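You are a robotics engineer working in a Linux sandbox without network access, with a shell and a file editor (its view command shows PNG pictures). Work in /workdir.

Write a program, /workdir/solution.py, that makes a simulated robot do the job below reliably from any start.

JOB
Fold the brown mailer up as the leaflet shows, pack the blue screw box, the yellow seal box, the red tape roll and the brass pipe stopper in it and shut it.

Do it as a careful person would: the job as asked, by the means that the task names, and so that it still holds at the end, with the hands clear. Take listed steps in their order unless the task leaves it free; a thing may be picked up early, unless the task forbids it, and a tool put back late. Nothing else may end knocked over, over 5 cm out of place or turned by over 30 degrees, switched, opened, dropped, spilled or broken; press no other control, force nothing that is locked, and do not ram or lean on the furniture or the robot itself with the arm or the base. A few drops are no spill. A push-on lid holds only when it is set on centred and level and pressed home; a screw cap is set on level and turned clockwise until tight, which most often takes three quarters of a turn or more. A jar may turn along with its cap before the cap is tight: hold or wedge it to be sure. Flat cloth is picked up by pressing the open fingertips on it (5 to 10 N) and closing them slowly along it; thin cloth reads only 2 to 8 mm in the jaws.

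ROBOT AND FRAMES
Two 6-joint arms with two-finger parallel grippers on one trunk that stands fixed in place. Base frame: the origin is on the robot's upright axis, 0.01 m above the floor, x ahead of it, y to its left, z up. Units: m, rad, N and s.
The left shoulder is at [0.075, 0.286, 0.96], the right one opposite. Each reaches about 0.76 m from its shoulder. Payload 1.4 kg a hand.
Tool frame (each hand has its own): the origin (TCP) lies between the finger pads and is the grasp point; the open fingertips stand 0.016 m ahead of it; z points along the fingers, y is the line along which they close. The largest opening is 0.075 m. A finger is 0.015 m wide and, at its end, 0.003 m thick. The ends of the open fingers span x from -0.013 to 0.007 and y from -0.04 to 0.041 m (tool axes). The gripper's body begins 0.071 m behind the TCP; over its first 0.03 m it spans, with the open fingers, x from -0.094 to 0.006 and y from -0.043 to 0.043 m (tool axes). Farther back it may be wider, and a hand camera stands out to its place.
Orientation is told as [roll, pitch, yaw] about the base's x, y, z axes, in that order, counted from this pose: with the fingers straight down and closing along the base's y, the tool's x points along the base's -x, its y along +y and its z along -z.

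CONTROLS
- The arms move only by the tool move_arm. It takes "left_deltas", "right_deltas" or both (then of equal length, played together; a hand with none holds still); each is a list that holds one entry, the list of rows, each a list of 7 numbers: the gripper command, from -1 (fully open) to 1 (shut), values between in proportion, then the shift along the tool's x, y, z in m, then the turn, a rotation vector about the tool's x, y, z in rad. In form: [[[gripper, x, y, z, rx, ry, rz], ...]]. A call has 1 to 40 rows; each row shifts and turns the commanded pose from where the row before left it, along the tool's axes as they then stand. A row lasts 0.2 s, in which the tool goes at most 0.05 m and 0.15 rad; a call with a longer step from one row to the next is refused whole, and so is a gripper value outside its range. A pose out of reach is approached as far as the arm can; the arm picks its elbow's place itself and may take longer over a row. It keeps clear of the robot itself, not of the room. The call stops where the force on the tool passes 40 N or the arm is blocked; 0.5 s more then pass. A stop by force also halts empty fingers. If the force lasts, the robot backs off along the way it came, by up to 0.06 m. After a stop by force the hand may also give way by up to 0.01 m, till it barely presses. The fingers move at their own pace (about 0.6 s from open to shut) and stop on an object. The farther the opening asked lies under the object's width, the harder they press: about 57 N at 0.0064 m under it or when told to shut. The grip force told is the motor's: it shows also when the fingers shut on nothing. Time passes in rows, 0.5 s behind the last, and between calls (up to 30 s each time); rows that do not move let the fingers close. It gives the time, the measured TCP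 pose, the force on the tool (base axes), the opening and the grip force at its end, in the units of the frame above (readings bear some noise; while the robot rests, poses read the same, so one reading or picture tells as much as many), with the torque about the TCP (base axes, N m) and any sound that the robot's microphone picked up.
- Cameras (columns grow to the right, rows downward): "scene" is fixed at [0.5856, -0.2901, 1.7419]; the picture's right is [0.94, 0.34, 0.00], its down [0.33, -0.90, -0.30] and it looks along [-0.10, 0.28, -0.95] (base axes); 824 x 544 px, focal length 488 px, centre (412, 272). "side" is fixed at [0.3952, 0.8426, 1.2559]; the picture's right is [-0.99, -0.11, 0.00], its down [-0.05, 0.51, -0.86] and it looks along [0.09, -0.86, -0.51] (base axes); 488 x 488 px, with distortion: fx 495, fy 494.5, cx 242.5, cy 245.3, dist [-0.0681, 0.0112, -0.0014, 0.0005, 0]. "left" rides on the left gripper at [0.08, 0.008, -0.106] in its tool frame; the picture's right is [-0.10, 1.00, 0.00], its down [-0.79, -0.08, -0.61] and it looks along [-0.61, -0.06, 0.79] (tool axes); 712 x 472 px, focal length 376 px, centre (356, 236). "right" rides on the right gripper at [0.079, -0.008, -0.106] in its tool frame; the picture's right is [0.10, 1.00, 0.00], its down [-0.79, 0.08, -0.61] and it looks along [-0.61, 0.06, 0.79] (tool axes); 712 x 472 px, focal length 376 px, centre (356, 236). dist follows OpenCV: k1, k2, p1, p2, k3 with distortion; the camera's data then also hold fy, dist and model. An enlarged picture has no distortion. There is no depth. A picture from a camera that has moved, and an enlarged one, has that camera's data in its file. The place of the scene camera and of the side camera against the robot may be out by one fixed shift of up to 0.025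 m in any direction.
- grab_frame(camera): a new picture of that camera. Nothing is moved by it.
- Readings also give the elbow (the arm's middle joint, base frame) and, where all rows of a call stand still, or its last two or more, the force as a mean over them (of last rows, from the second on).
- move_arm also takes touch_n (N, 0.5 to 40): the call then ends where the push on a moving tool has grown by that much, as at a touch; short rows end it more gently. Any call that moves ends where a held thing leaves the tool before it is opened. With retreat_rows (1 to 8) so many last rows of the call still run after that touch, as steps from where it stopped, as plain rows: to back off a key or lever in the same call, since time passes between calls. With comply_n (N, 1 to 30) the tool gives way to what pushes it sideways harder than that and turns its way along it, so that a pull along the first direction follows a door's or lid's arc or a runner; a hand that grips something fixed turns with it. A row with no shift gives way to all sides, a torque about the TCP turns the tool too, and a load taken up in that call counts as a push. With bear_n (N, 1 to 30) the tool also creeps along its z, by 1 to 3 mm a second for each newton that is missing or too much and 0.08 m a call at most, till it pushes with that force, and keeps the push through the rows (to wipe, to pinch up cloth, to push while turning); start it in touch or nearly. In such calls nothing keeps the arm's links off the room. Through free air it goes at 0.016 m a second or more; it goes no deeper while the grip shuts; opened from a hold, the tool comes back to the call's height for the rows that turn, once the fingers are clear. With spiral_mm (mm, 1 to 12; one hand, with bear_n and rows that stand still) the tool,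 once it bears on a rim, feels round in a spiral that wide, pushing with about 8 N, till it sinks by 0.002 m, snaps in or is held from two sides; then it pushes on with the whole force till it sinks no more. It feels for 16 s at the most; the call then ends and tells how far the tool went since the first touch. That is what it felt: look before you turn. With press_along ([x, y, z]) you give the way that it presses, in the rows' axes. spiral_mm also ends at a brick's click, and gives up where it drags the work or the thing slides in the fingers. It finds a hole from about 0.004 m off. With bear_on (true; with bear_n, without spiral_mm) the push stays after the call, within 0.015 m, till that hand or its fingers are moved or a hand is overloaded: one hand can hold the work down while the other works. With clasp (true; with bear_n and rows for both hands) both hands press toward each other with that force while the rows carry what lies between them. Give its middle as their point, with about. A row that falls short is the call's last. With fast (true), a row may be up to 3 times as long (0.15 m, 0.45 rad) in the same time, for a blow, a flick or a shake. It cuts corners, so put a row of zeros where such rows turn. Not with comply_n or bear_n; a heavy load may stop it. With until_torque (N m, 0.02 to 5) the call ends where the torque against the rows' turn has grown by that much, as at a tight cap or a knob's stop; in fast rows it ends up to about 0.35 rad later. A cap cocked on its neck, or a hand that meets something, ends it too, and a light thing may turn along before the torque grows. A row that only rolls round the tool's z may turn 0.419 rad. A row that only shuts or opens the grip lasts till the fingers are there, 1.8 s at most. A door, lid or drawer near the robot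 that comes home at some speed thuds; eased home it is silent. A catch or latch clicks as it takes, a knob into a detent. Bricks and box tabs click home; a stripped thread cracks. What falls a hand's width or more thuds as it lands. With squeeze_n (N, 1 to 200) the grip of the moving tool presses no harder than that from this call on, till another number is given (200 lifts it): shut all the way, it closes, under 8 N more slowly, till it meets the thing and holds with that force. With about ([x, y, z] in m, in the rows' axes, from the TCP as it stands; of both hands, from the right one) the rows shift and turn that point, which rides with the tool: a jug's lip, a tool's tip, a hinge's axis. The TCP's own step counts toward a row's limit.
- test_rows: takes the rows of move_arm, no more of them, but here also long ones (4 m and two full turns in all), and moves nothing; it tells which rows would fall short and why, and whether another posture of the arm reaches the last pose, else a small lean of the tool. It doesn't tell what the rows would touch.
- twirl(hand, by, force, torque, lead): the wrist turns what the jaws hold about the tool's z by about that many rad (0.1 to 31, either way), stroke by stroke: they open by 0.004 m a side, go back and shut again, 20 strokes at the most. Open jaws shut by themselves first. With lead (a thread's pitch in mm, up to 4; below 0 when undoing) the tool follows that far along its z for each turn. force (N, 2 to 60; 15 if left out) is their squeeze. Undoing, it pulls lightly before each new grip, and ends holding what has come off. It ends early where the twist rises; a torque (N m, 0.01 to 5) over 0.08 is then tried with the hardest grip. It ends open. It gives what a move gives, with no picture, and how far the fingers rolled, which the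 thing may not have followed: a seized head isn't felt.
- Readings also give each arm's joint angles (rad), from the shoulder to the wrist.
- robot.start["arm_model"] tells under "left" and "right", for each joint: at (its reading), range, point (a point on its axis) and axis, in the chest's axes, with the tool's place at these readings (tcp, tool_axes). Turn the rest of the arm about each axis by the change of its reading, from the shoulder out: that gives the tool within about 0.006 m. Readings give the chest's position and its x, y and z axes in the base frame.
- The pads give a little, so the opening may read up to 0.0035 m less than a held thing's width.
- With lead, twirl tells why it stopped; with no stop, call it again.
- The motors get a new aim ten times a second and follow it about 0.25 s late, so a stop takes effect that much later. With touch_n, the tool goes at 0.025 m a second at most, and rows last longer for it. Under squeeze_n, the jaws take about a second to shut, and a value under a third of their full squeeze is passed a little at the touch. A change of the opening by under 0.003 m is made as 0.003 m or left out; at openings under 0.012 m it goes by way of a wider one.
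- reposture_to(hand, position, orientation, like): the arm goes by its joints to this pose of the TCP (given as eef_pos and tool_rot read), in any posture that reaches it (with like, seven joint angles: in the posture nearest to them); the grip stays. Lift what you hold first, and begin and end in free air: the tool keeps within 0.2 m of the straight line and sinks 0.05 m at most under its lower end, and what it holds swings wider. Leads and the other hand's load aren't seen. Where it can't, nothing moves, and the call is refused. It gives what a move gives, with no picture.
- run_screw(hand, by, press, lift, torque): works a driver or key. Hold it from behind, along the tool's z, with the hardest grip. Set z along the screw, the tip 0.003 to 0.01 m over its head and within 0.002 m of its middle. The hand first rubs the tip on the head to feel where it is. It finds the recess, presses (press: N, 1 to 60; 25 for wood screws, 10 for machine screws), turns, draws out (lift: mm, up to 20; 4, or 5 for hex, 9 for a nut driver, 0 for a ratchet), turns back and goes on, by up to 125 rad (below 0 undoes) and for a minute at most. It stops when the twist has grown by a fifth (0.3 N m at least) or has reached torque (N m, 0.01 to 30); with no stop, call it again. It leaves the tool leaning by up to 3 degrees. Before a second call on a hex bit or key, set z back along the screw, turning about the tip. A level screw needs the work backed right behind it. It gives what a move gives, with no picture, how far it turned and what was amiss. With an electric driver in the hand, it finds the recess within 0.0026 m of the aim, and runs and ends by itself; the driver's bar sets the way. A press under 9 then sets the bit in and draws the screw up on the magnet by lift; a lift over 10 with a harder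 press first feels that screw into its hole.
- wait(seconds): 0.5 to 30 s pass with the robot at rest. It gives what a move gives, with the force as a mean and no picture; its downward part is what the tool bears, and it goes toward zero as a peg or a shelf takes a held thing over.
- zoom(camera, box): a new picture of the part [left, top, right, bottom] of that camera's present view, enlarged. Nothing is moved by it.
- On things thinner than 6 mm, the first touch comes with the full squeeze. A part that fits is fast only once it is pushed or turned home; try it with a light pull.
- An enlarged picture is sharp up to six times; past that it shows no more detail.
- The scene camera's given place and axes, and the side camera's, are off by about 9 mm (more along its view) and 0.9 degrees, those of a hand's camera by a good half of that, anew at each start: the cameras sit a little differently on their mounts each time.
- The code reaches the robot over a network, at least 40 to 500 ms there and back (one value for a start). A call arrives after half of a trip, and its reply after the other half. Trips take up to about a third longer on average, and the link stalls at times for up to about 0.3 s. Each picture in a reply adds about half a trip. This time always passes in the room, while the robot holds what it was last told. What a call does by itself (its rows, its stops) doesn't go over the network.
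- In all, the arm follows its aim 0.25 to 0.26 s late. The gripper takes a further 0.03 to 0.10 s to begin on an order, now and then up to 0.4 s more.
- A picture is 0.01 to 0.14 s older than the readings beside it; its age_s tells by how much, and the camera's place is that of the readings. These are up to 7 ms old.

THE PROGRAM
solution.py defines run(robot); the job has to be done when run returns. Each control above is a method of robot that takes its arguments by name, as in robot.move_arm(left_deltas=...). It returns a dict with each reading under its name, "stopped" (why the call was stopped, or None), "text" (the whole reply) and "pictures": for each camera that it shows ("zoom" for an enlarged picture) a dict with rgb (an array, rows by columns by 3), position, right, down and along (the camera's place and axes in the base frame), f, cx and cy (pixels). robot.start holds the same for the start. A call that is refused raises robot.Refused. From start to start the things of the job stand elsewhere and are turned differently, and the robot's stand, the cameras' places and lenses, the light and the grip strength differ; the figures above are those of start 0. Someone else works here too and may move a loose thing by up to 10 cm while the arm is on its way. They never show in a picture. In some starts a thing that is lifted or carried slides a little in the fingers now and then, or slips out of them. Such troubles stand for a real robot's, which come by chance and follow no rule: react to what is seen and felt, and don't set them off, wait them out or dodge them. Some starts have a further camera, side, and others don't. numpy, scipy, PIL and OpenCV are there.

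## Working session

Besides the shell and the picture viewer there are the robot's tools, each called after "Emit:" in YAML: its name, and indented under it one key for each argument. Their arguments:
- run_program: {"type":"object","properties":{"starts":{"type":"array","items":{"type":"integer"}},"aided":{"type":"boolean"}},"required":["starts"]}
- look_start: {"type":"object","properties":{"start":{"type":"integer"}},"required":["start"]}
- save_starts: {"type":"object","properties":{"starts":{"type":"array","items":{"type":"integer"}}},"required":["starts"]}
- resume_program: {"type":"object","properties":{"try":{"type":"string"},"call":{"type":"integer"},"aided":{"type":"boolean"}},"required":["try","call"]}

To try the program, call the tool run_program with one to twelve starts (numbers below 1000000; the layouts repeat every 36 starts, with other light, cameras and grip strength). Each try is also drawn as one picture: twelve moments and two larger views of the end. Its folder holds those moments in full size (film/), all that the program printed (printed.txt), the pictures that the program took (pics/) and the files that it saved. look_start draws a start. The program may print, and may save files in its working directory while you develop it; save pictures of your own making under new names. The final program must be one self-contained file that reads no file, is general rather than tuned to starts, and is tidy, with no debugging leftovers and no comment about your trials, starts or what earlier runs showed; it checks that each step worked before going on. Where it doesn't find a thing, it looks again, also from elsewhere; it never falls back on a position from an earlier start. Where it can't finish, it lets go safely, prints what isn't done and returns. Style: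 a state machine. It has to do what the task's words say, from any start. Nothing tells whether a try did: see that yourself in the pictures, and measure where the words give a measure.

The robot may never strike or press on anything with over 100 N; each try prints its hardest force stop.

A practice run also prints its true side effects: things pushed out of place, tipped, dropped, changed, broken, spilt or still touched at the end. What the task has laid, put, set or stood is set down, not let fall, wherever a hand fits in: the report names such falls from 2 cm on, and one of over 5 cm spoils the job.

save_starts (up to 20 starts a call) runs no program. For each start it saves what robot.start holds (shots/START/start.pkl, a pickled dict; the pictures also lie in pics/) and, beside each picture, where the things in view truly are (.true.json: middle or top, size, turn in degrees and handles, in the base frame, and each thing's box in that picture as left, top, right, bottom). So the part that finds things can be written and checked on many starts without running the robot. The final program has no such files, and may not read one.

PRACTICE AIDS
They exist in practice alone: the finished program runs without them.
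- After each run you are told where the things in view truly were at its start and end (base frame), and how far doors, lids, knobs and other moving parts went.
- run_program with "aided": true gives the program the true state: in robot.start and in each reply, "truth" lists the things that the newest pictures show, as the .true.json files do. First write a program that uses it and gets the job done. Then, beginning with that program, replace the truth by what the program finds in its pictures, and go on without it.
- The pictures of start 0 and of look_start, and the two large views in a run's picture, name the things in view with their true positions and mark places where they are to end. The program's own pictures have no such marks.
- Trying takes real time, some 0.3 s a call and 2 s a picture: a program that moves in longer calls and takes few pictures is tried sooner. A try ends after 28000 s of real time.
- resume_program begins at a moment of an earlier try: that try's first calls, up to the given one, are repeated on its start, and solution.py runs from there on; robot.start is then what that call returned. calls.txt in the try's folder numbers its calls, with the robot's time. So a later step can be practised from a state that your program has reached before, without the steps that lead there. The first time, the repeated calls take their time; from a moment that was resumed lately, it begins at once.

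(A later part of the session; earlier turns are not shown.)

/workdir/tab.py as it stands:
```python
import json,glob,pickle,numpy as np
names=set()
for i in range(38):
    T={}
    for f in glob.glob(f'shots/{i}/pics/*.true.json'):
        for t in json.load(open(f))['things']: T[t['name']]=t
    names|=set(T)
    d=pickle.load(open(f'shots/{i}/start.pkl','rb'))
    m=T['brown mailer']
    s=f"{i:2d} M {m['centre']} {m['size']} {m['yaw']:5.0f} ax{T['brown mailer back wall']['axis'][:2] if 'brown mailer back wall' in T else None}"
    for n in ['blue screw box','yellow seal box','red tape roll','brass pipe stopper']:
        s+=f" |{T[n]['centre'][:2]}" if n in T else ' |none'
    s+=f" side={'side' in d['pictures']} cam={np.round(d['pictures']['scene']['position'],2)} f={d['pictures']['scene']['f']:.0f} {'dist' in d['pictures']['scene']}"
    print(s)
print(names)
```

```bash
cd /workdir && cat > tab2.py <<'E'
import json,glob,pickle,numpy as np,collections
acc=collections.defaultdict(lambda:collections.defaultdict(list))
for i in range(38):
    T={}
    for f in glob.glob(f'shots/{i}/pics/*.true.json'):
        for t in json.load(open(f))['things']: T[t['name']]=t
    m=T['brown mailer']; c=np.array(m['centre'])
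    pts=[]
    if 'brown mailer left outer wall' in T and 'brown mailer right outer wall' in T:
        d=np.array(T['brown mailer right outer wall']['centre'])-T['brown mailer left outer wall']['centre']; y=np.arctan2(d[1],d[0])
    else: y=np.radians(m['yaw'])
    R=np.array([[np.cos(y),-np.sin(y),0],[np.sin(y),np.cos(y),0],[0,0,1]])
    for n,t in T.items():
        if 'mailer' in n:
            for k in ('centre','pivot','top'):
                if k in t: acc[n][k].append((np.array(t[k])-c)@R*1000)
            if 'handles' in t: acc[n]['h'].append(((np.array(t['handles'])-c)@R*1000).ravel())
            if 'axis' in t: acc[n]['axis'].append(np.array(t['axis'])@R)
            for k in ('shut_open','now'):
                if k in t: acc[n][k].append(t[k])
        else:
            acc[n]['size'].append(np.array(t['size'])*1000)
            acc[n]['z'].append((np.array(t['foot_top_z'])-m['foot_top_z'][0])*1000)
    it=np.mean([T[n]['centre'] for n in ['blue screw box','yellow seal box','red tape roll','brass pipe stopper']],0)
    print(i,np.round((it-c)@R*1000),[T[n]['yaw'] for n in ['blue screw box','yellow seal box','red tape roll','brass pipe stopper']])
for n in acc:
    print(n,{k:np.round(np.mean(v,0),1).tolist() for k,v in acc[n].items()},len(list(acc[n].values())[0]), np.round(np.std(list(acc[n].values())[0],0),1))
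E
python3 tab2.py
python3 -c "
from PIL import Image
im=Image.open('shots/5/pics/000_scene.png').crop((130,40,390,200)).resize((1560,960),Image.LANCZOS); im.save('pics/leaf.png')
im=Image.open('shots/2/pics/000_scene.png').crop((170,170,470,450)).resize((1200,1120),Image.LANCZOS); im.save('pics/blank.png')"
```

```text
0 [ 309. -189.   11.] [-65.0, -65.0, -69.0, -69.0]
1 [345. 258.  11.] [165.0, 165.0, 161.0, 161.0]
2 [ 406. -142.   12.] [20.0, 20.0, 16.0, 16.0]
3 [389. -79.  11.] [146.0, 146.0, 142.0, 142.0]
4 [354.  56.  11.] [-95.0, -95.0, -99.0, -99.0]
5 [340. 105.  10.] [111.0, 111.0, 107.0, 107.0]
6 [403. -20.  11.] [10.0, 10.0, 6.0, 6.0]
7 [312. 248.  11.] [118.0, 118.0, 114.0, 114.0]
8 [ 321. -238.   10.] [-133.0, -133.0, -137.0, -137.0]
9 [336. -17.  10.] [148.0, 148.0, 144.0, 144.0]
10 [346. 177.  11.] [-60.0, -60.0, -64.0, -64.0]
11 [ 378. -256.   12.] [-170.0, -170.0, -174.0, -174.0]
12 [ 380. -113.   10.] [78.0, 78.0, 74.0, 74.0]
13 [447.  71.  11.] [66.0, 66.0, 62.0, 62.0]
14 [418. 156.  10.] [-155.0, -155.0, -159.0, -159.0]
15 [329. 191.  10.] [-30.0, -30.0, -34.0, -34.0]
16 [368. -19.  11.] [-132.0, -132.0, -136.0, -136.0]
17 [298. 263.  11.] [-16.0, -16.0, -20.0, -20.0]
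18 [368.  49.  10.] [156.0, 156.0, 152.0, 152.0]
19 [431.  14.  10.] [81.0, 81.0, 77.0, 77.0]
20 [410.  43.  12.] [-55.0, -55.0, -59.0, -59.0]
21 [386. -79.  11.] [-169.0, -169.0, -173.0, -173.0]
22 [291. 149.  11.] [-82.0, -82.0, -86.0, -86.0]
23 [360. 188.  12.] [-59.0, -59.0, -63.0, -63.0]
24 [299. 252.  10.] [143.0, 143.0, 139.0, 139.0]
25 [398.  77.  11.] [151.0, 151.0, 147.0, 147.0]
26 [ 392. -150.   11.] [122.0, 122.0, 118.0, 118.0]
27 [ 395. -121.   10.] [-106.0, -106.0, -110.0, -110.0]
28 [349. -92.  12.] [-145.0, -145.0, -149.0, -149.0]
29 [ 361. -129.   11.] [4.0, 4.0, 0.0, 0.0]
30 [268. 172.  12.] [-114.0, -114.0, -118.0, -118.0]
31 [420. 222.  11.] [30.0, 30.0, 26.0, 26.0]
32 [406. -51.  11.] [-82.0, -82.0, -86.0, -86.0]
33 [361. 111.  11.] [122.0, 122.0, 118.0, 118.0]
34 [367. -85.  11.] [-106.0, -106.0, -110.0, -110.0]
35 [397. 243.  10.] [69.0, 69.0, 65.0, 65.0]
36 [ 309. -189.   12.] [-65.0, -65.0, -69.0, -69.0]
37 [343. 260.  11.] [165.0, 165.0, 161.0, 161.0]
brown mailer {'centre': [0.0, 0.0, 0.0]} 38 [0. 0. 0.]
blue screw box {'size': [56.0, 32.0, 16.0], 'z': [4.0, 20.0]} 38 [0. 0. 0.]
brown mailer inside {'top': [0.0, 3.9, 1.4]} 38 [0.3 0.5 0.5]
yellow seal box {'size': [52.0, 36.0, 16.0], 'z': [4.0, 20.0]} 38 [0. 0. 0.]
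red tape roll {'size': [46.0, 48.0, 16.0], 'z': [4.0, 20.0]} 38 [0. 0. 0.]
brass pipe stopper {'size': [29.0, 25.0, 20.0], 'z': [4.0, 24.0]} 38 [0. 0. 0.]
brown mailer left front ear {'centre': [-115.0, -87.7, 0.0], 'pivot': [-89.9, -89.8, 0.0], 'h': [-134.4, -83.9, 0.0], 'axis': [-0.0, 1.0, 0.0], 'shut_open': [90.0, 0.0], 'now': 0.0} 34 [0.4 0.4 0. ]
brown mailer left outer wall {'centre': [-125.9, -0.1, 0.0], 'pivot': [-93.2, -0.1, 0.0], 'axis': [-0.0, 1.0, 0.0], 'shut_open': [90.0, 0.0], 'now': 0.0} 35 [0.4 0.3 0. ]
brown mailer left wall top {'centre': [-161.8, -0.1, 0.0], 'pivot': [-158.2, -0.1, 0.0], 'axis': [-0.0, 1.0, 0.0], 'shut_open': [90.0, 0.0], 'now': 0.0} 29 [0.5 0.5 0. ]
brown mailer left inner wall {'centre': [-197.2, 0.1, 0.0], 'pivot': [-165.1, 0.1, 0.0], 'h': [-221.3, 0.0, 0.0], 'axis': [-0.0, 1.0, 0.0], 'shut_open': [90.0, 0.0], 'now': 0.0} 14 [0.4 0.7 0. ]
brown mailer front wall {'centre': [0.1, -88.7, 0.0], 'pivot': [0.1, -56.6, 0.0], 'axis': [-1.0, -0.0, 0.0], 'shut_open': [90.0, 0.0], 'now': 0.0} 37 [0.4 0.4 0. ]
brown mailer left back ear {'centre': [-115.1, 87.5, 0.0], 'pivot': [-90.0, 89.7, 0.0], 'h': [-134.5, 83.7, 0.0], 'axis': [-0.0, 1.0, 0.0], 'shut_open': [90.0, 0.0], 'now': 0.0} 31 [0.3 0.5 0. ]
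brown mailer back wall {'centre': [0.0, 89.2, 0.0], 'pivot': [0.0, 56.5, 0.0], 'axis': [1.0, 0.0, 0.0], 'shut_open': [90.0, 0.0], 'now': 0.0} 38 [0.4 0.4 0. ]
brown mailer right front ear {'centre': [115.1, -87.5, 0.0], 'pivot': [90.1, -89.8, 0.0], 'h': [134.4, -83.7, 0.0], 'axis': [0.0, -1.0, 0.0], 'shut_open': [90.0, 0.0], 'now': 0.0} 35 [0.4 0.5 0. ]
brown mailer left lid wing {'centre': [-105.9, 176.6, 0.0], 'pivot': [-82.1, 175.1, 0.0], 'h': [-129.9, 187.9, 0.0], 'axis': [-0.0, 1.0, 0.0], 'shut_open': [90.0, 0.0], 'now': 0.0} 9 [0.4 0.5 0. ]
brown mailer right outer wall {'centre': [126.1, -0.0, 0.0], 'pivot': [93.3, 0.0, 0.0], 'axis': [0.0, -1.0, 0.0], 'shut_open': [90.0, 0.0], 'now': 0.0} 37 [0.4 0.3 0. ]
brown mailer lid {'centre': [0.0, 176.6, 0.0], 'pivot': [-0.2, 121.5, 0.0], 'axis': [1.0, 0.0, 0.0], 'shut_open': [90.0, 0.0], 'now': 0.0} 8 [0.6 0.2 0. ]
brown mailer right back ear {'centre': [115.0, 87.7, 0.0], 'pivot': [89.9, 89.7, 0.0], 'h': [134.4, 83.7, 0.0], 'axis': [0.0, -1.0, 0.0], 'shut_open': [90.0, 0.0], 'now': 0.0} 26 [0.5 0.4 0. ]
brown mailer right lid wing {'centre': [105.5, 176.7, 0.0], 'pivot': [81.5, 175.1, 0.0], 'h': [129.4, 188.0, 0.0], 'axis': [0.0, -1.0, 0.0], 'shut_open': [90.0, 0.0], 'now': 0.0} 5 [0.6 0.6 0. ]
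brown mailer right wall top {'centre': [162.0, 0.1, 0.0], 'pivot': [158.3, 0.1, 0.0], 'axis': [0.0, -1.0, 0.0], 'shut_open': [90.0, 0.0], 'now': 0.0} 25 [0.3 0.5 0. ]
brown mailer right inner wall {'centre': [197.2, 0.0, 0.0], 'pivot': [165.3, 0.2, 0.0], 'h': [221.6, 0.1, 0.0], 'axis': [0.0, -1.0, 0.0], 'shut_open': [90.0, 0.0], 'now': 0.0} 16 [0.4 0.6 0. ]
brown mailer tuck flap {'centre': [-0.8, 260.4, 0.0], 'pivot': [-0.4, 231.2, 0.0], 'h': [-1.3, 281.9, 0.0], 'axis': [1.0, 0.0, 0.0], 'shut_open': [90.0, 0.0], 'now': 0.0} 1 [0. 0. 0.]
```

View /workdir/pics/blank.png

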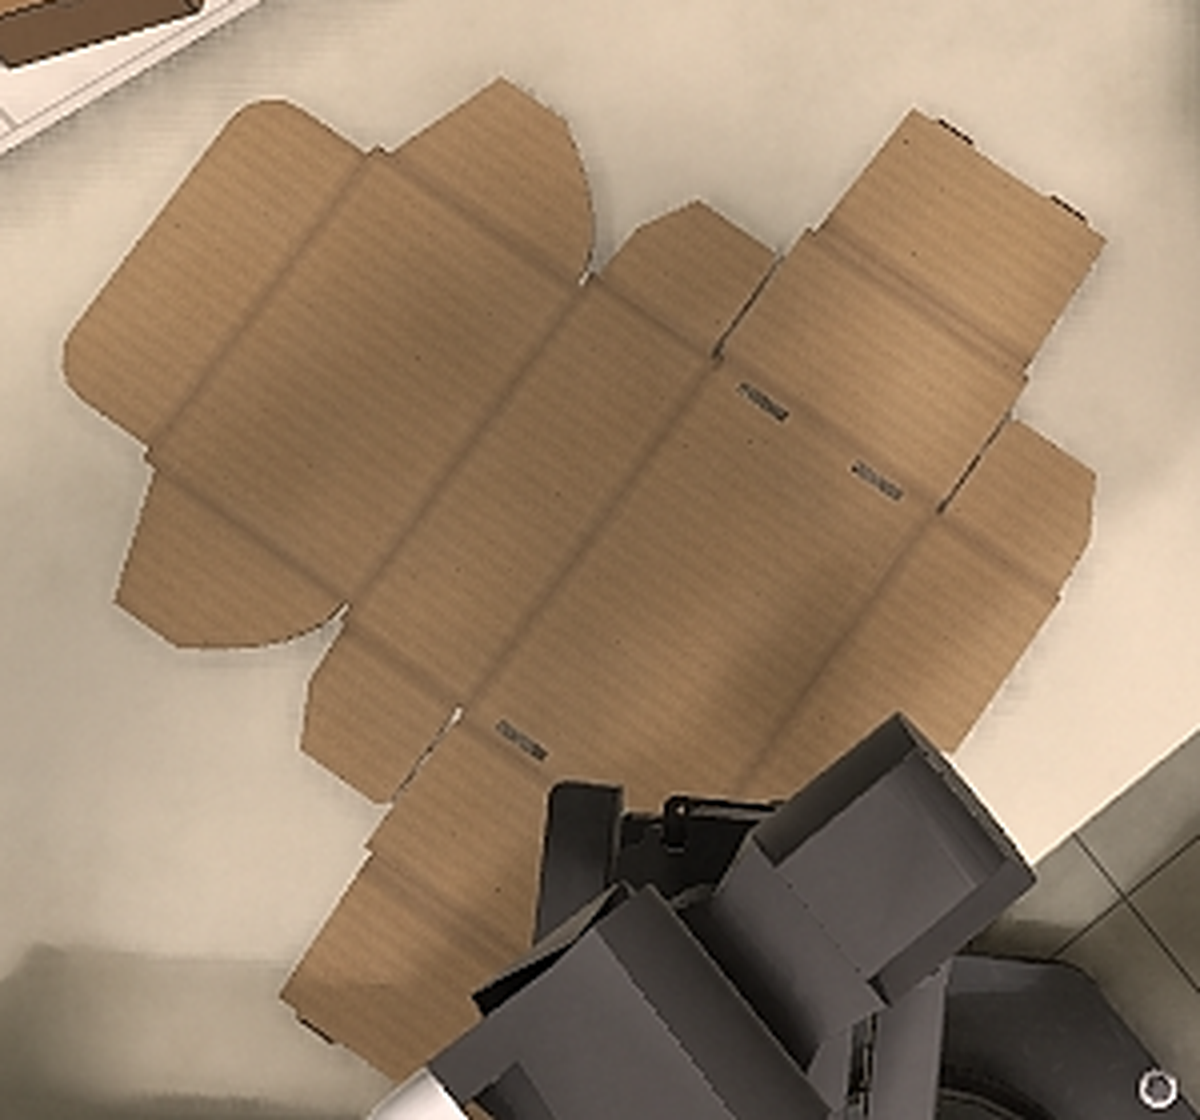

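```bash
cd /workdir && cat > solution.py <<'E'
import numpy as np
def run(robot):
    print([k for k in robot.start])
    print(robot.start.get('truth'))
    for box in ([135,45,385,195],[140,60,265,140],[255,60,380,140],[145,110,270,192],[255,110,380,192]):
        r=robot.zoom(camera='scene',box=box)
        print({k:v for k,v in r.items() if k not in('pictures','truth')}, {k:(v if k!='rgb' else v.shape) for k,v in r['pictures']['zoom'].items()})
    r=robot.move_arm(left_deltas=[[[-1,0,0.02,0,0,0,0]]*2])
    print({k:v for k,v in r.items() if k not in('pictures',)}, list(r['pictures']))
    r=robot.test_rows(left_deltas=[[[-1,0,0.02,0,0,0,0],[-1,-1,0,0,0,0,0]]])
    print({k:v for k,v in r.items() if k not in('pictures','truth')}, list(r['pictures']))
    r=robot.wait(seconds=0.5)
    print({k:v for k,v in r.items() if k not in('pictures','truth')}, list(r['pictures']), len(r.get('truth',[])))
    r=robot.grab_frame(camera='left')
    print({k:v for k,v in r.items() if k not in('pictures','truth')}, list(r['pictures']), len(r.get('truth',[])))
E
```

```text
(no output)
```

Emit:
run_program:
  starts: [5]
  aided: true

```text
start 5: the program ran to its end; ended at 4 s after 9 calls; force stops 0; side effects: none; picture: runs/003_start5/film.png
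truly, at the start (base frame, m): brown mailer middle [0.301, 0.061, 0.743], turned -64.0 degrees; blue screw box middle [0.519, -0.175, 0.753], turned 111.0 degrees; brown mailer inside top [0.304, 0.062, 0.744], turned -64.0 degrees; yellow seal box middle [0.482, -0.25, 0.753], turned 111.0 degrees; red tape roll middle [0.6, -0.217, 0.753], turned 107.0 degrees; brass pipe stopper middle [0.586, -0.144, 0.755], turned 107.0 degrees; brown mailer front wall middle [0.222, 0.021, 0.743], turned to 0.0 degrees (shut 90.0, open 0.0); brown mailer right front ear middle [0.274, -0.081, 0.743], turned to -0.0 degrees (shut 90.0, open 0.0); brown mailer back wall middle [0.381, 0.1, 0.743], turned to -0.0 degrees (shut 90.0, open 0.0); brown mailer right outer wall middle [0.357, -0.052, 0.743], turned to -0.0 degrees (shut 90.0, open 0.0); brown mailer left front ear middle [0.171, 0.124, 0.743], turned to -0.0 degrees (shut 90.0, open 0.0); brown mailer left outer wall middle [0.245, 0.173, 0.743], turned to -0.0 degrees (shut 90.0, open 0.0); brown mailer right wall top middle [0.373, -0.084, 0.743], turned to 0.0 degrees (shut 90.0, open 0.0); brown mailer right back ear middle [0.431, -0.003, 0.743], turned to 0.0 degrees (shut 90.0, open 0.0); brown mailer left wall top middle [0.229, 0.205, 0.743], turned to 0.0 degrees (shut 90.0, open 0.0); brown mailer left back ear middle [0.328, 0.203, 0.743], turned to 0.0 degrees (shut 90.0, open 0.0)
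truly, at the end (base frame, m): brown mailer middle [0.301, 0.061, 0.743], turned -64.0 degrees; blue screw box middle [0.519, -0.175, 0.753], turned 111.0 degrees; brown mailer inside top [0.304, 0.062, 0.744], turned -64.0 degrees; yellow seal box middle [0.482, -0.25, 0.753], turned 111.0 degrees; red tape roll middle [0.6, -0.217, 0.753], turned 107.0 degrees; brass pipe stopper middle [0.586, -0.144, 0.755], turned 107.0 degrees; brown mailer front wall middle [0.222, 0.021, 0.743], turned to 0.0 degrees (shut 90.0, open 0.0); brown mailer left outer wall middle [0.245, 0.173, 0.743], turned to -0.0 degrees (shut 90.0, open 0.0); brown mailer left front ear middle [0.171, 0.124, 0.743], turned to -0.0 degrees (shut 90.0, open 0.0); brown mailer back wall middle [0.381, 0.1, 0.743], turned to -0.0 degrees (shut 90.0, open 0.0); brown mailer left wall top middle [0.229, 0.205, 0.743], turned to 0.0 degrees (shut 90.0, open 0.0); brown mailer left back ear middle [0.328, 0.203, 0.743], turned to 0.0 degrees (shut 90.0, open 0.0); brown mailer right outer wall middle [0.357, -0.052, 0.743], turned to -0.0 degrees (shut 90.0, open 0.0); brown mailer left inner wall middle [0.213, 0.237, 0.743], turned to 0.0 degrees (shut 90.0, open 0.0); brown mailer right front ear middle [0.274, -0.081, 0.743], turned to -0.0 degrees (shut 90.0, open 0.0); brown mailer right back ear middle [0.431, -0.003, 0.743], turned to 0.0 degrees (shut 90.0, open 0.0)
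truly, parts that move: brown mailer front wall turns from 90 (shut) to 0 (open) degrees: 0 at the start, 0 to 0 on the way, 0 at the end; brown mailer right front ear turns from 90 (shut) to 0 (open) degrees: -0 at the start, -0 to -0 on the way, -0 at the end; brown mailer back wall turns from 90 (shut) to 0 (open) degrees: -0 at the start, -0 to -0 on the way, -0 at the end; brown mailer right outer wall turns from 90 (shut) to 0 (open) degrees: -0 at the start, -0 to -0 on the way, -0 at the end; brown mailer left front ear turns from 90 (shut) to 0 (open) degrees: -0 at the start, -0 to -0 on the way, -0 at the end; brown mailer left outer wall turns from 90 (shut) to 0 (open) degrees: -0 at the start, -0 to -0 on the way, -0 at the end; brown mailer right wall top turns from 90 (shut) to 0 (open) degrees: 0 at the start, 0 to 0 on the way, 0 at the end; brown mailer right back ear turns from 90 (shut) to 0 (open) degrees: 0 at the start, 0 to 0 on the way, 0 at the end
274, -0.081, 0.743], 'handles': [[0.286, -0.097, 0.743]], 'moves': 'turns', 'axis': [-0.89, -0.45, 0.0], 'pivot': [0.261, -0.06, 0.743], 'now': -0.0, 'shut_open': [90.0, 0.0]}, {'name': 'brown mailer right back ear', 'centre': [0.431, -0.003, 0.743], 'handles': [[0.436, -0.022, 0.743]], 'moves': 'turns', 'axis': [-0.89, -0.45, 0.0], 'pivot': [0.421, 0.02, 0.743], 'now': 0.0, 'shut_open': [90.0, 0.0]}]} []
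{'stopped': None, 'text': 'left hand would fall short: row 2 (row 2: joint 4 at its end (1 is at the shoulder); short by 0.875 m and 0.0 rad; no clear posture reaches the last pose from here)', 'left hand would fall short': 'row 2 (row 2: joint 4 at its end (1 is at the shoulder); short by 0.875 m and 0.0 rad; no clear posture reaches the last pose from here)'} []
{'stopped': None, 'text': 't: 3.6\nleft_eef_pos: [0.2706, 0.0849, 0.9834]\nleft_tool_rot: [0.005, -0.002, 0.0]\nleft_ft_force: [0.0, -0.6, 0.4]\nleft_mean force: [0.42, -0.72, 0.11]\nleft_wrist_torque: [0.01, 0.0, 0.01]\nleft_width: 0.075\nleft_grasp_force: 0.1\nleft_joint angles: [0.703, 0.236, 0.0, 1.548, 1.36, 1.576, 0.703]\nleft_elbow: [0.1219, 0.2467, 1.2169]\nright_eef_pos: [0.2245, -0.4963, 1.015]\nright_tool_rot: [-0.012, 0.002, -0.007]\nright_ft_force: [-0.5, 0.8, -0.2]\nright_mean force: [-0.07, -0.15, 0.08]\nright_wrist_torque: [0.03, 0.02, 0.0]\nright_width: 0.075\nright_grasp_force: 0.0\nright_joint angles: [-0.749, 0.056, 0.0, 1.628, 1.45, 1.581, -0.742]\nright_elbow: [0.0861, -0.3239, 1.2241]\nchest position: [-0.0001, 0.0, 0.96]\nchest axes: [[1.0, 0.0, 0.0], [0.0, 1.0, 0.0], [0.0, 0.0, 1.0]]', 't': 3.6, 'left_eef_pos': [0.2706, 0.0849, 0.9834], 'left_tool_rot': [0.005, -0.002, 0.0], 'left_ft_force': [0.0, -0.6, 0.4], 'left_mean force': [0.42, -0.72, 0.11], 'left_wrist_torque': [0.01, 0.0, 0.01], 'left_width': 0.075, 'left_grasp_force': 0.1, 'left_joint angles': [0.703, 0.236, 0.0, 1.548, 1.36, 1.576, 0.703], 'left_elbow': [0.1219, 0.2467, 1.2169], 'right_eef_pos': [0.2245, -0.4963, 1.015], 'right_tool_rot': [-0.012, 0.002, -0.007], 'right_ft_force': [-0.5, 0.8, -0.2], 'right_mean force': [-0.07, -0.15, 0.08], 'right_wrist_torque': [0.03, 0.02, 0.0], 'right_width': 0.075, 'right_grasp_force': 0.0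, 'right_joint angles': [-0.749, 0.056, 0.0, 1.628, 1.45, 1.581, -0.742], 'right_elbow': [0.0861, -0.3239, 1.2241], 'chest position': [-0.0001, 0.0, 0.96], 'chest axes': [[1.0, 0.0, 0.0], [0.0, 1.0, 0.0], [0.0, 0.0, 1.0]]} [] 16
{'stopped': None, 'text': 'taken', 'taken': ''} ['left'] 16
```

```bash
cd /workdir && ls runs/003_start5 runs/003_start5/*/ && cat runs/003_start5/calls.txt && cut -c1-700 runs/003_start5/printed.txt | head -8; python3 -c "
from PIL import Image
import glob
for f in sorted(glob.glob('runs/003_start5/*/*.png')): print(f,Image.open(f).size)"
```

```text
runs/003_start5:
calls.txt
film
film.png
pics
printed.txt
solution.py

runs/003_start5/film/:
00_0s.png
01_0s.png
02_0s.png
03_0s.png
04_0s.png
05_0s.png
06_4s.png
07_4s.png
08_4s.png
09_4s.png
10_4s.png
11_4s.png

runs/003_start5/pics/:
000_left.json
000_left.png
000_right.json
000_right.png
000_scene.json
000_scene.png
000_side.json
000_side.png
001_zoom.json
001_zoom.png
002_zoom.json
002_zoom.png
003_zoom.json
003_zoom.png
004_zoom.json
004_zoom.png
005_zoom.json
005_zoom.png
009_left.json
009_left.png
1 0.1 s zoom
2 0.5 s zoom
3 0.7 s zoom
4 1.0 s zoom
5 1.2 s zoom
6 2.4 s move_arm
7 2.5 s test_rows
8 3.6 s wait
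9 3.8 s grab_frame
['stopped', 'text', 't', 'left_eef_pos', 'left_tool_rot', 'left_ft_force', 'left_wrist_torque', 'left_width', 'left_grasp_force', 'left_joint angles', 'left_elbow', 'right_eef_pos', 'right_tool_rot', 'right_ft_force', 'right_wrist_torque', 'right_width', 'right_grasp_force', 'right_joint angles', 'right_elbow', 'chest position', 'chest axes', 'truth', 'pictures', 'arm_model']
[{'name': 'brown mailer', 'centre': [0.301, 0.061, 0.743], 'size': [0.186, 0.113, 0.003], 'yaw': -64.0, 'tilt': 0, 'foot_top_z': [0.741, 0.744]}, {'name': 'blue screw box', 'centre': [0.519, -0.175, 0.753], 'size': [0.056, 0.032, 0.016], 'yaw': 111.0, 'tilt': 0, 'foot_top_z': [0.745, 0.761]}, {'name': 'brown mailer inside', 'top': [0.304, 0.062, 0.744], 'size': [0.142, 0.086], 'yaw': -64.0}, {'name': 'yellow seal box', 'centre': [0.482, -0.25, 0.753], 'size': [0.052, 0.036, 0.016], 'yaw': 111.0, 'tilt': 0, 'foot_top_z': [0.745, 0.761]}, {'name': 'red tape roll', 'centre': [0.6, -0.217, 0.753], 'size': [0.046, 0.048, 0.016], 'yaw': 107.0, 'tilt': 0, 'foot_top_z': [0.745, 0.761]}, {'name': 'br
{'stopped': None, 'text': '3.30 times; it has an f, cx and cy of its own', '3.30 times; it has an f, cx and cy of its own': ''} {'position': array([-0.0161, -0.079 ,  2.1938]), 'right': array([ 0.3711, -0.9286,  0.    ]), 'down': array([-0.8841, -0.3533, -0.3057]), 'along': array([ 0.2839,  0.1134, -0.9521]), 'f': 2463.1, 'cx': 913.0, 'cy': 773.0, 'age_s': 0.097, 'rgb': (544, 824, 3)}
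{'stopped': None, 'text': '6.59 times; it has an f, cx and cy of its own', '6.59 times; it has an f, cx and cy of its own': ''} {'position': array([-0.0161, -0.079 ,  2.1938]), 'right': array([ 0.3711, -0.9286,  0.    ]), 'down': array([-0.8841, -0.3533, -0.3057]), 'along': array([ 0.2839,  0.1134, -0.9521]), 'f': 4926.3, 'cx': 1793.0, 'cy': 1405.8, 'age_s': 0.086, 'rgb': (544, 824, 3)}
{'stopped': None, 'text': '6.59 times; it has an f, cx and cy of its own', '6.59 times; it has an f, cx and cy of its own': ''} {'position': array([-0.0161, -0.079 ,  2.1938]), 'right': array([ 0.3711, -0.9286,  0.    ]), 'down': array([-0.8841, -0.3533, -0.3057]), 'along': array([ 0.2839,  0.1134, -0.9521]), 'f': 4926.3, 'cx': 1034.9, 'cy': 1405.8, 'age_s': 0.048, 'rgb': (544, 824, 3)}
{'stopped': None, 'text': '6.59 times; it has an f, cx and cy of its own', '6.59 times; it has an f, cx and cy of its own': ''} {'position': array([-0.0161, -0.079 ,  2.1938]), 'right': array([ 0.3711, -0.9286,  0.    ]), 'down': array([-0.8841, -0.3533, -0.3057]), 'along': array([ 0.2839,  0.1134, -0.9521]), 'f': 4926.3, 'cx': 1760.1, 'cy': 1069.6, 'age_s': 0.067, 'rgb': (544, 824, 3)}
{'stopped': None, 'text': '6.59 times; it has an f, cx and cy of its own', '6.59 times; it has an f, cx and cy of its own': ''} {'position': array([-0.0161, -0.079 ,  2.1938]), 'right': array([ 0.3711, -0.9286,  0.    ]), 'down': array([-0.8841, -0.3533, -0.3057]), 'along': array([ 0.2839,  0.1134, -0.9521]), 'f': 4926.3, 'cx': 1034.9, 'cy': 1069.6, 'age_s': 0.05, 'rgb': (544, 824, 3)}
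{'stopped': None, 'text': "t: 2.4\nleft_eef_pos: [0.2707, 0.0848, 0.9834]\nleft_tool_rot: [0.003, -0.004, 0.0]\nleft_ft_force: [1.1, -0.4, 0.6]\nleft_wrist_torque: [0.01, -0.02, 0.03]\nleft_width: 0.075\nleft_grasp_force: 0.1\nleft_joint angles: [0.703, 0.234, 0.0, 1.548, 1.358, 1.576, 0.703]\nleft_elbow: [0.1219, 0.2467, 1.2169]\nright_eef_pos: [0.2245, -0.4963, 1.015]\nright_tool_rot: [-0.012, 0.002, -0.007]\nright_ft_force: [-0.1, -0.5, -0.4]\nright_wrist_torque: [-0.03, 0.02, -0.03]\nright_width: 0.075\nright_grasp_force: 0.0\nright_joint angles: [-0.749, 0.056, 0.0, 1.628, 1.45, 1.581, -0.742]\nright_elbow: [0.0861, -0.3239, 1.2241]\nleft joints allow a turn about the tool's z of: [2.96
runs/003_start5/film/00_0s.png (640, 400)
runs/003_start5/film/01_0s.png (640, 400)
runs/003_start5/film/02_0s.png (640, 400)
runs/003_start5/film/03_0s.png (640, 400)
runs/003_start5/film/04_0s.png (640, 400)
runs/003_start5/film/05_0s.png (640, 400)
runs/003_start5/film/06_4s.png (640, 400)
runs/003_start5/film/07_4s.png (640, 400)
runs/003_start5/film/08_4s.png (640, 400)
runs/003_start5/film/09_4s.png (640, 400)
runs/003_start5/film/10_4s.png (640, 400)
runs/003_start5/film/11_4s.png (640, 400)
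runs/003_start5/pics/000_left.png (712, 472)
runs/003_start5/pics/000_right.png (712, 472)
runs/003_start5/pics/000_scene.png (824, 544)
runs/003_start5/pics/000_side.png (488, 488)
runs/003_start5/pics/001_zoom.png (824, 544)
runs/003_start5/pics/002_zoom.png (824, 544)
runs/003_start5/pics/003_zoom.png (824, 544)
runs/003_start5/pics/004_zoom.png (824, 544)
runs/003_start5/pics/005_zoom.png (824, 544)
runs/003_start5/pics/009_left.png (712, 472)
```

```bash
cd /workdir && cat > mont.py <<'E'
import sys
from PIL import Image, ImageDraw
def mont(files,out,cols=2,scale=1.0):
    ims=[Image.open(f).convert('RGB') for f in files]
    w=int(max(i.size[0] for i in ims)*scale);h=int(max(i.size[1] for i in ims)*scale)
    rows=(len(ims)+cols-1)//cols
    W=Image.new('RGB',(w*cols,h*rows))
    for j,(f,im) in enumerate(zip(files,ims)):
        im=im.resize((int(im.size[0]*scale),int(im.size[1]*scale)),Image.LANCZOS)
        ImageDraw.Draw(im).text((3,3),f.split('/')[-1][:-4],fill=(255,255,0))
        W.paste(im,((j%cols)*w,(j//cols)*h))
    W.save(out)
if __name__=='__main__':
    mont(sys.argv[3:],'/workdir/pics/m.png',int(sys.argv[1]),float(sys.argv[2]))
E
python3 mont.py 2 1 runs/003_start5/pics/00[2-5]_zoom.png
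```

```text
(no output)
```

View /workdir/pics/m.png

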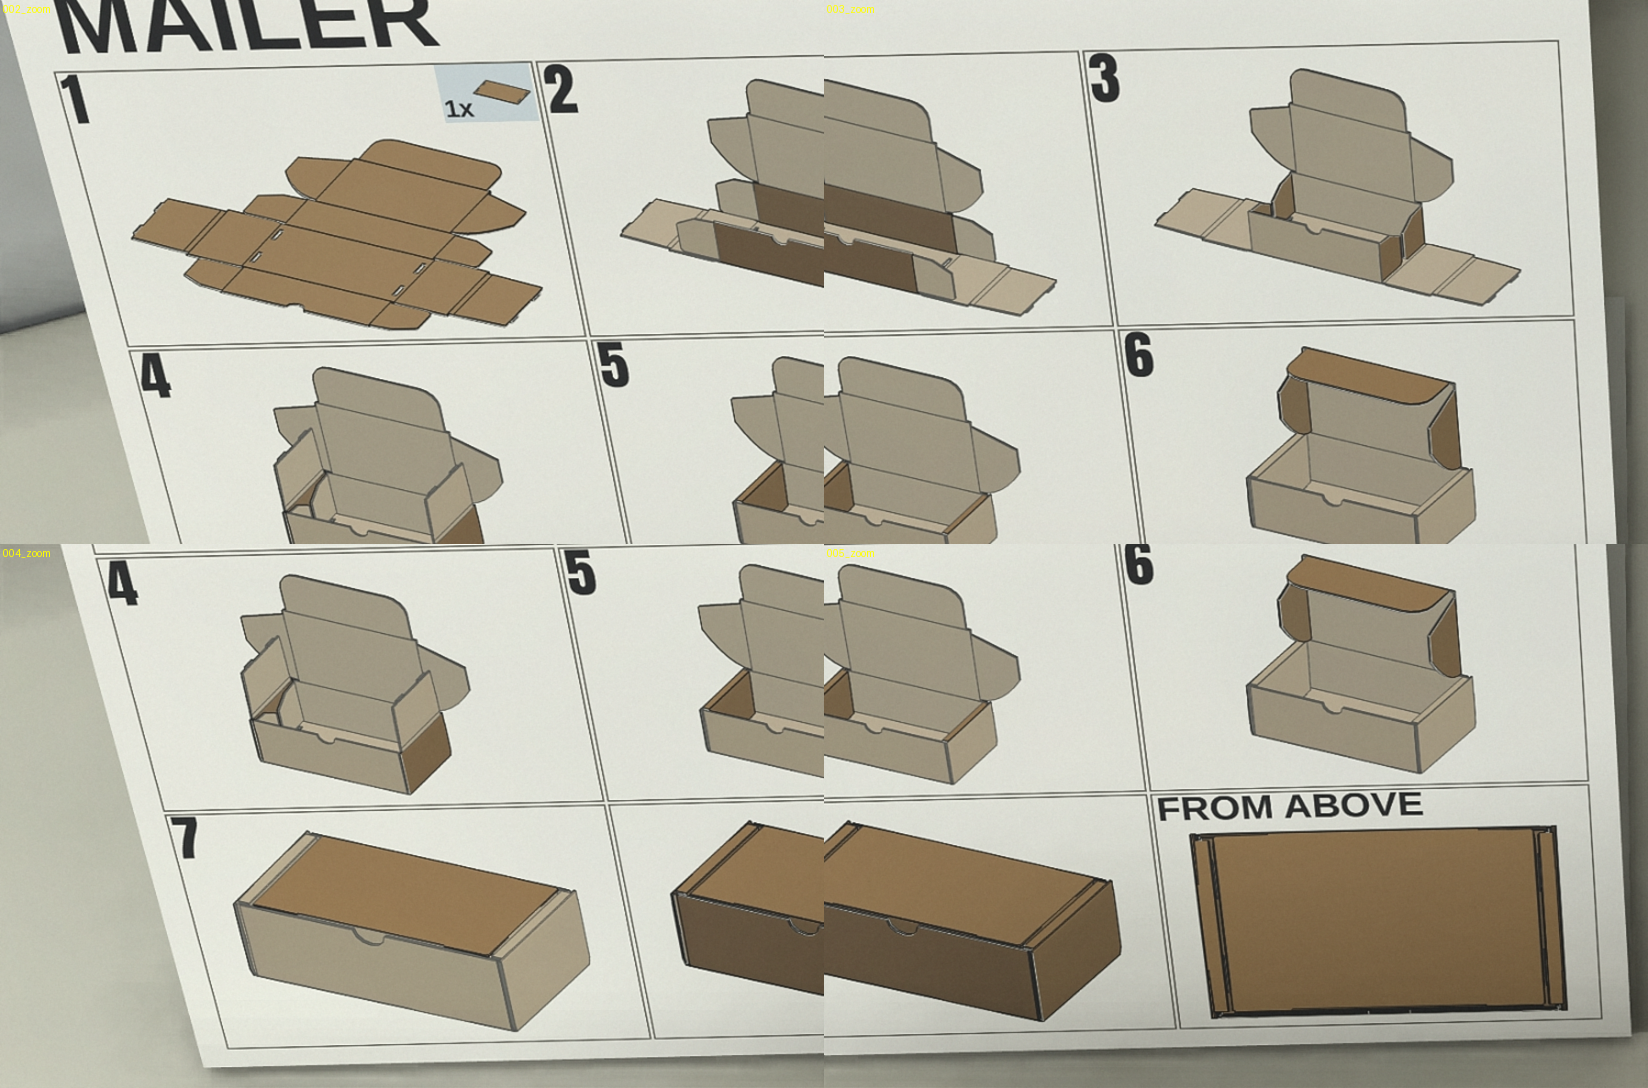

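View /workdir/runs/003_start5/film.png

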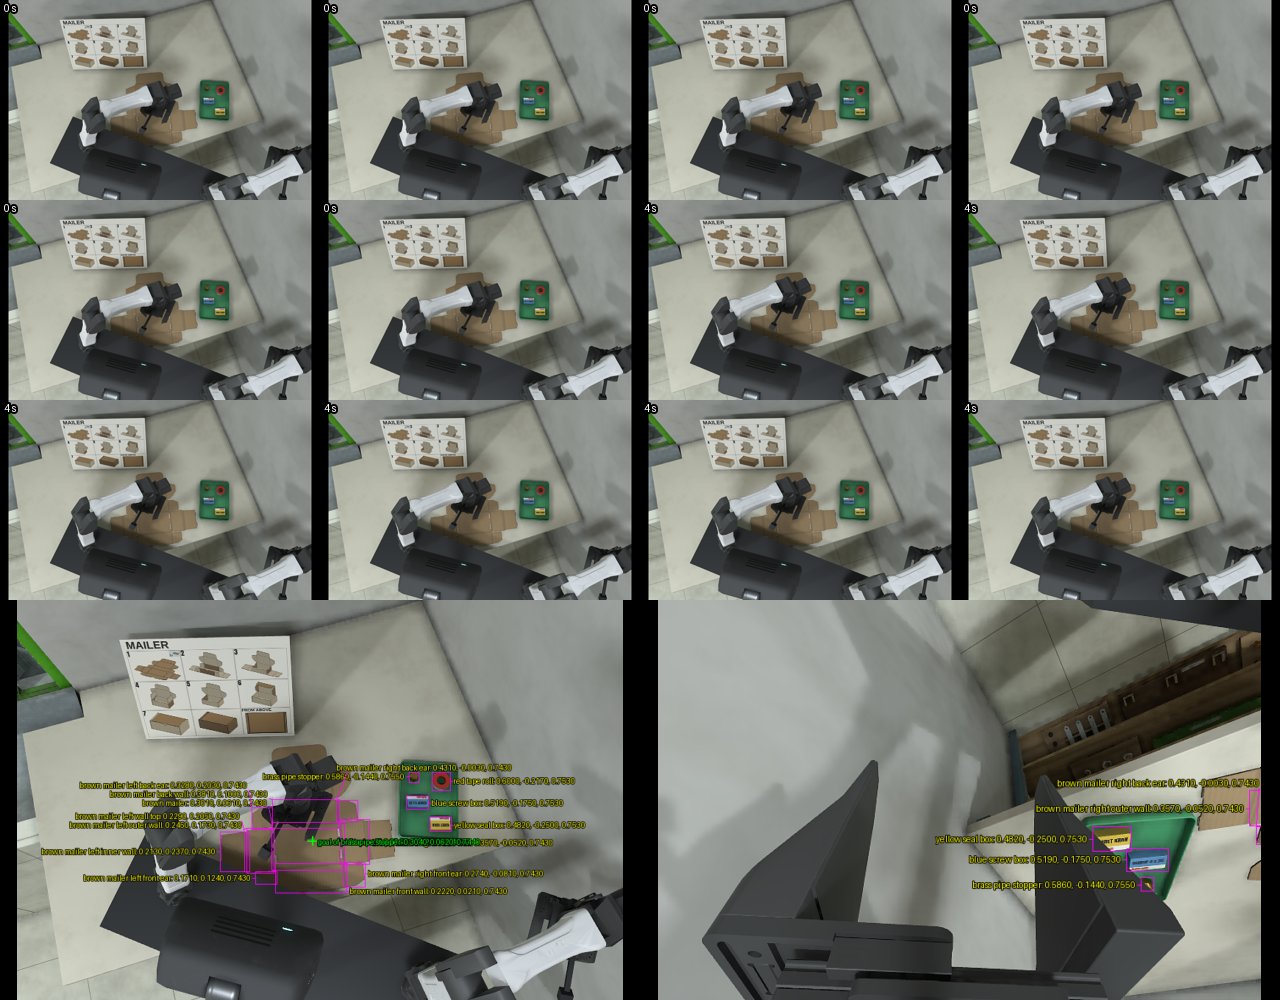

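```bash
cd /workdir
cat > solution.py <<'E'
import numpy as np, os, sys, time
from scipy.spatial.transform import Rotation as Ro
R0=np.diag([-1.,1,-1])
def pose(r,h): return np.array(r[h+'_eef_pos']), Ro.from_euler('xyz',r[h+'_tool_rot']).as_matrix()@R0
def rows(p0,Ra,p1,Rb,g,step=0.04,rs=0.14):
    rv=Ro.from_matrix(Ra.T@Rb).as_rotvec()
    n=max(1,int(np.ceil(max(np.linalg.norm(p1-p0)/step,np.linalg.norm(rv)/rs))))
    out=[];R=Ra
    for i in range(n):
        out.append([g,*(R.T@(p1-p0)/n).tolist(),*(rv/n).tolist()]); R=R@Ro.from_rotvec(rv/n).as_matrix()
    return out
def proj(c,p):
    d=p-c['position']; z=d@c['along']
    return np.array([c['cx']+c['f']*(d@c['right'])/z,c['cy']+c['f']*(d@c['down'])/z]),z
def run(robot):
    print(os.getcwd(), os.path.exists('/workdir/mont.py'))
    r=robot.start
    cams=r['pictures']
    p,R=pose(r,'left')
    def go(p1,R1,g):
        nonlocal p,R
        t=time.time()
        r=robot.move_arm(left_deltas=[rows(p,R,np.array(p1),R1,g)+[[g,0,0,0,0,0,0]]])
        p,R=np.array(p1),R1
        pm,Rm=pose(r,'left')
        print(round(time.time()-t,2),r['t'],r['stopped'],np.round((pm-p)*1000,1),np.round(np.degrees(Ro.from_matrix(Rm@R.T).as_rotvec()),2),r['left_ft_force'],r['left_width'],r['left_joint angles'])
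        return r
    def shot(cam,half=0.13):
        c=cams[cam]; uv,z=proj(c,p+R@np.array([-0.02,0,-0.08])); s=half*c['f']/z
        a=c['rgb'].shape[1]/c['rgb'].shape[0]
        robot.zoom(camera=cam,box=[int(uv[0]-s*a),int(uv[1]-s),int(uv[0]+s*a),int(uv[1]+s)])
    P=np.array([0.38,0.30,0.86])
    al=P+[0,0,0.08]-cams['side']['position']; al/=np.linalg.norm(al)
    # tool y along view
    y=-al; x=np.array([-1.,0,0]); x-=y*(x@y); x/=np.linalg.norm(x); z=np.cross(x,y)
    Ra=np.c_[x,y,z]
    r=go(P,Ra,-1); shot('side'); print(r['text'])
    Rb=Ra@Ro.from_rotvec([0,0,np.pi/2]).as_matrix()
    go(P,Rb,-1); shot('side')
    go(P,Rb,1); shot('side'); robot.grab_frame(camera='left')
    Rb=Ra@Ro.from_rotvec([0,0,-np.pi/2]).as_matrix()
    go(P,Ra,1); shot('side')
    go(P,Rb,1); shot('side')
    go(P,Rb,-1); shot('side')
    go(P,R0,1)
    for i in range(5): go(P,R0,1)
    for i in range(8): go(p+[0.002,0,0],R0,1)
    for i in range(8): go(p+[-0.002,0,0],R0,1)
    for i in range(8): go(p+[0,0,0.002],R0,1)
    for i in range(8): go(p+[0,0,-0.002],R0,1)
    for i in range(4): go(p+[0,0.002,0],R0,1)
    for i in range(4): go(p+[0,-0.002,0],R0,1)
E
```

```text
(no output)
```

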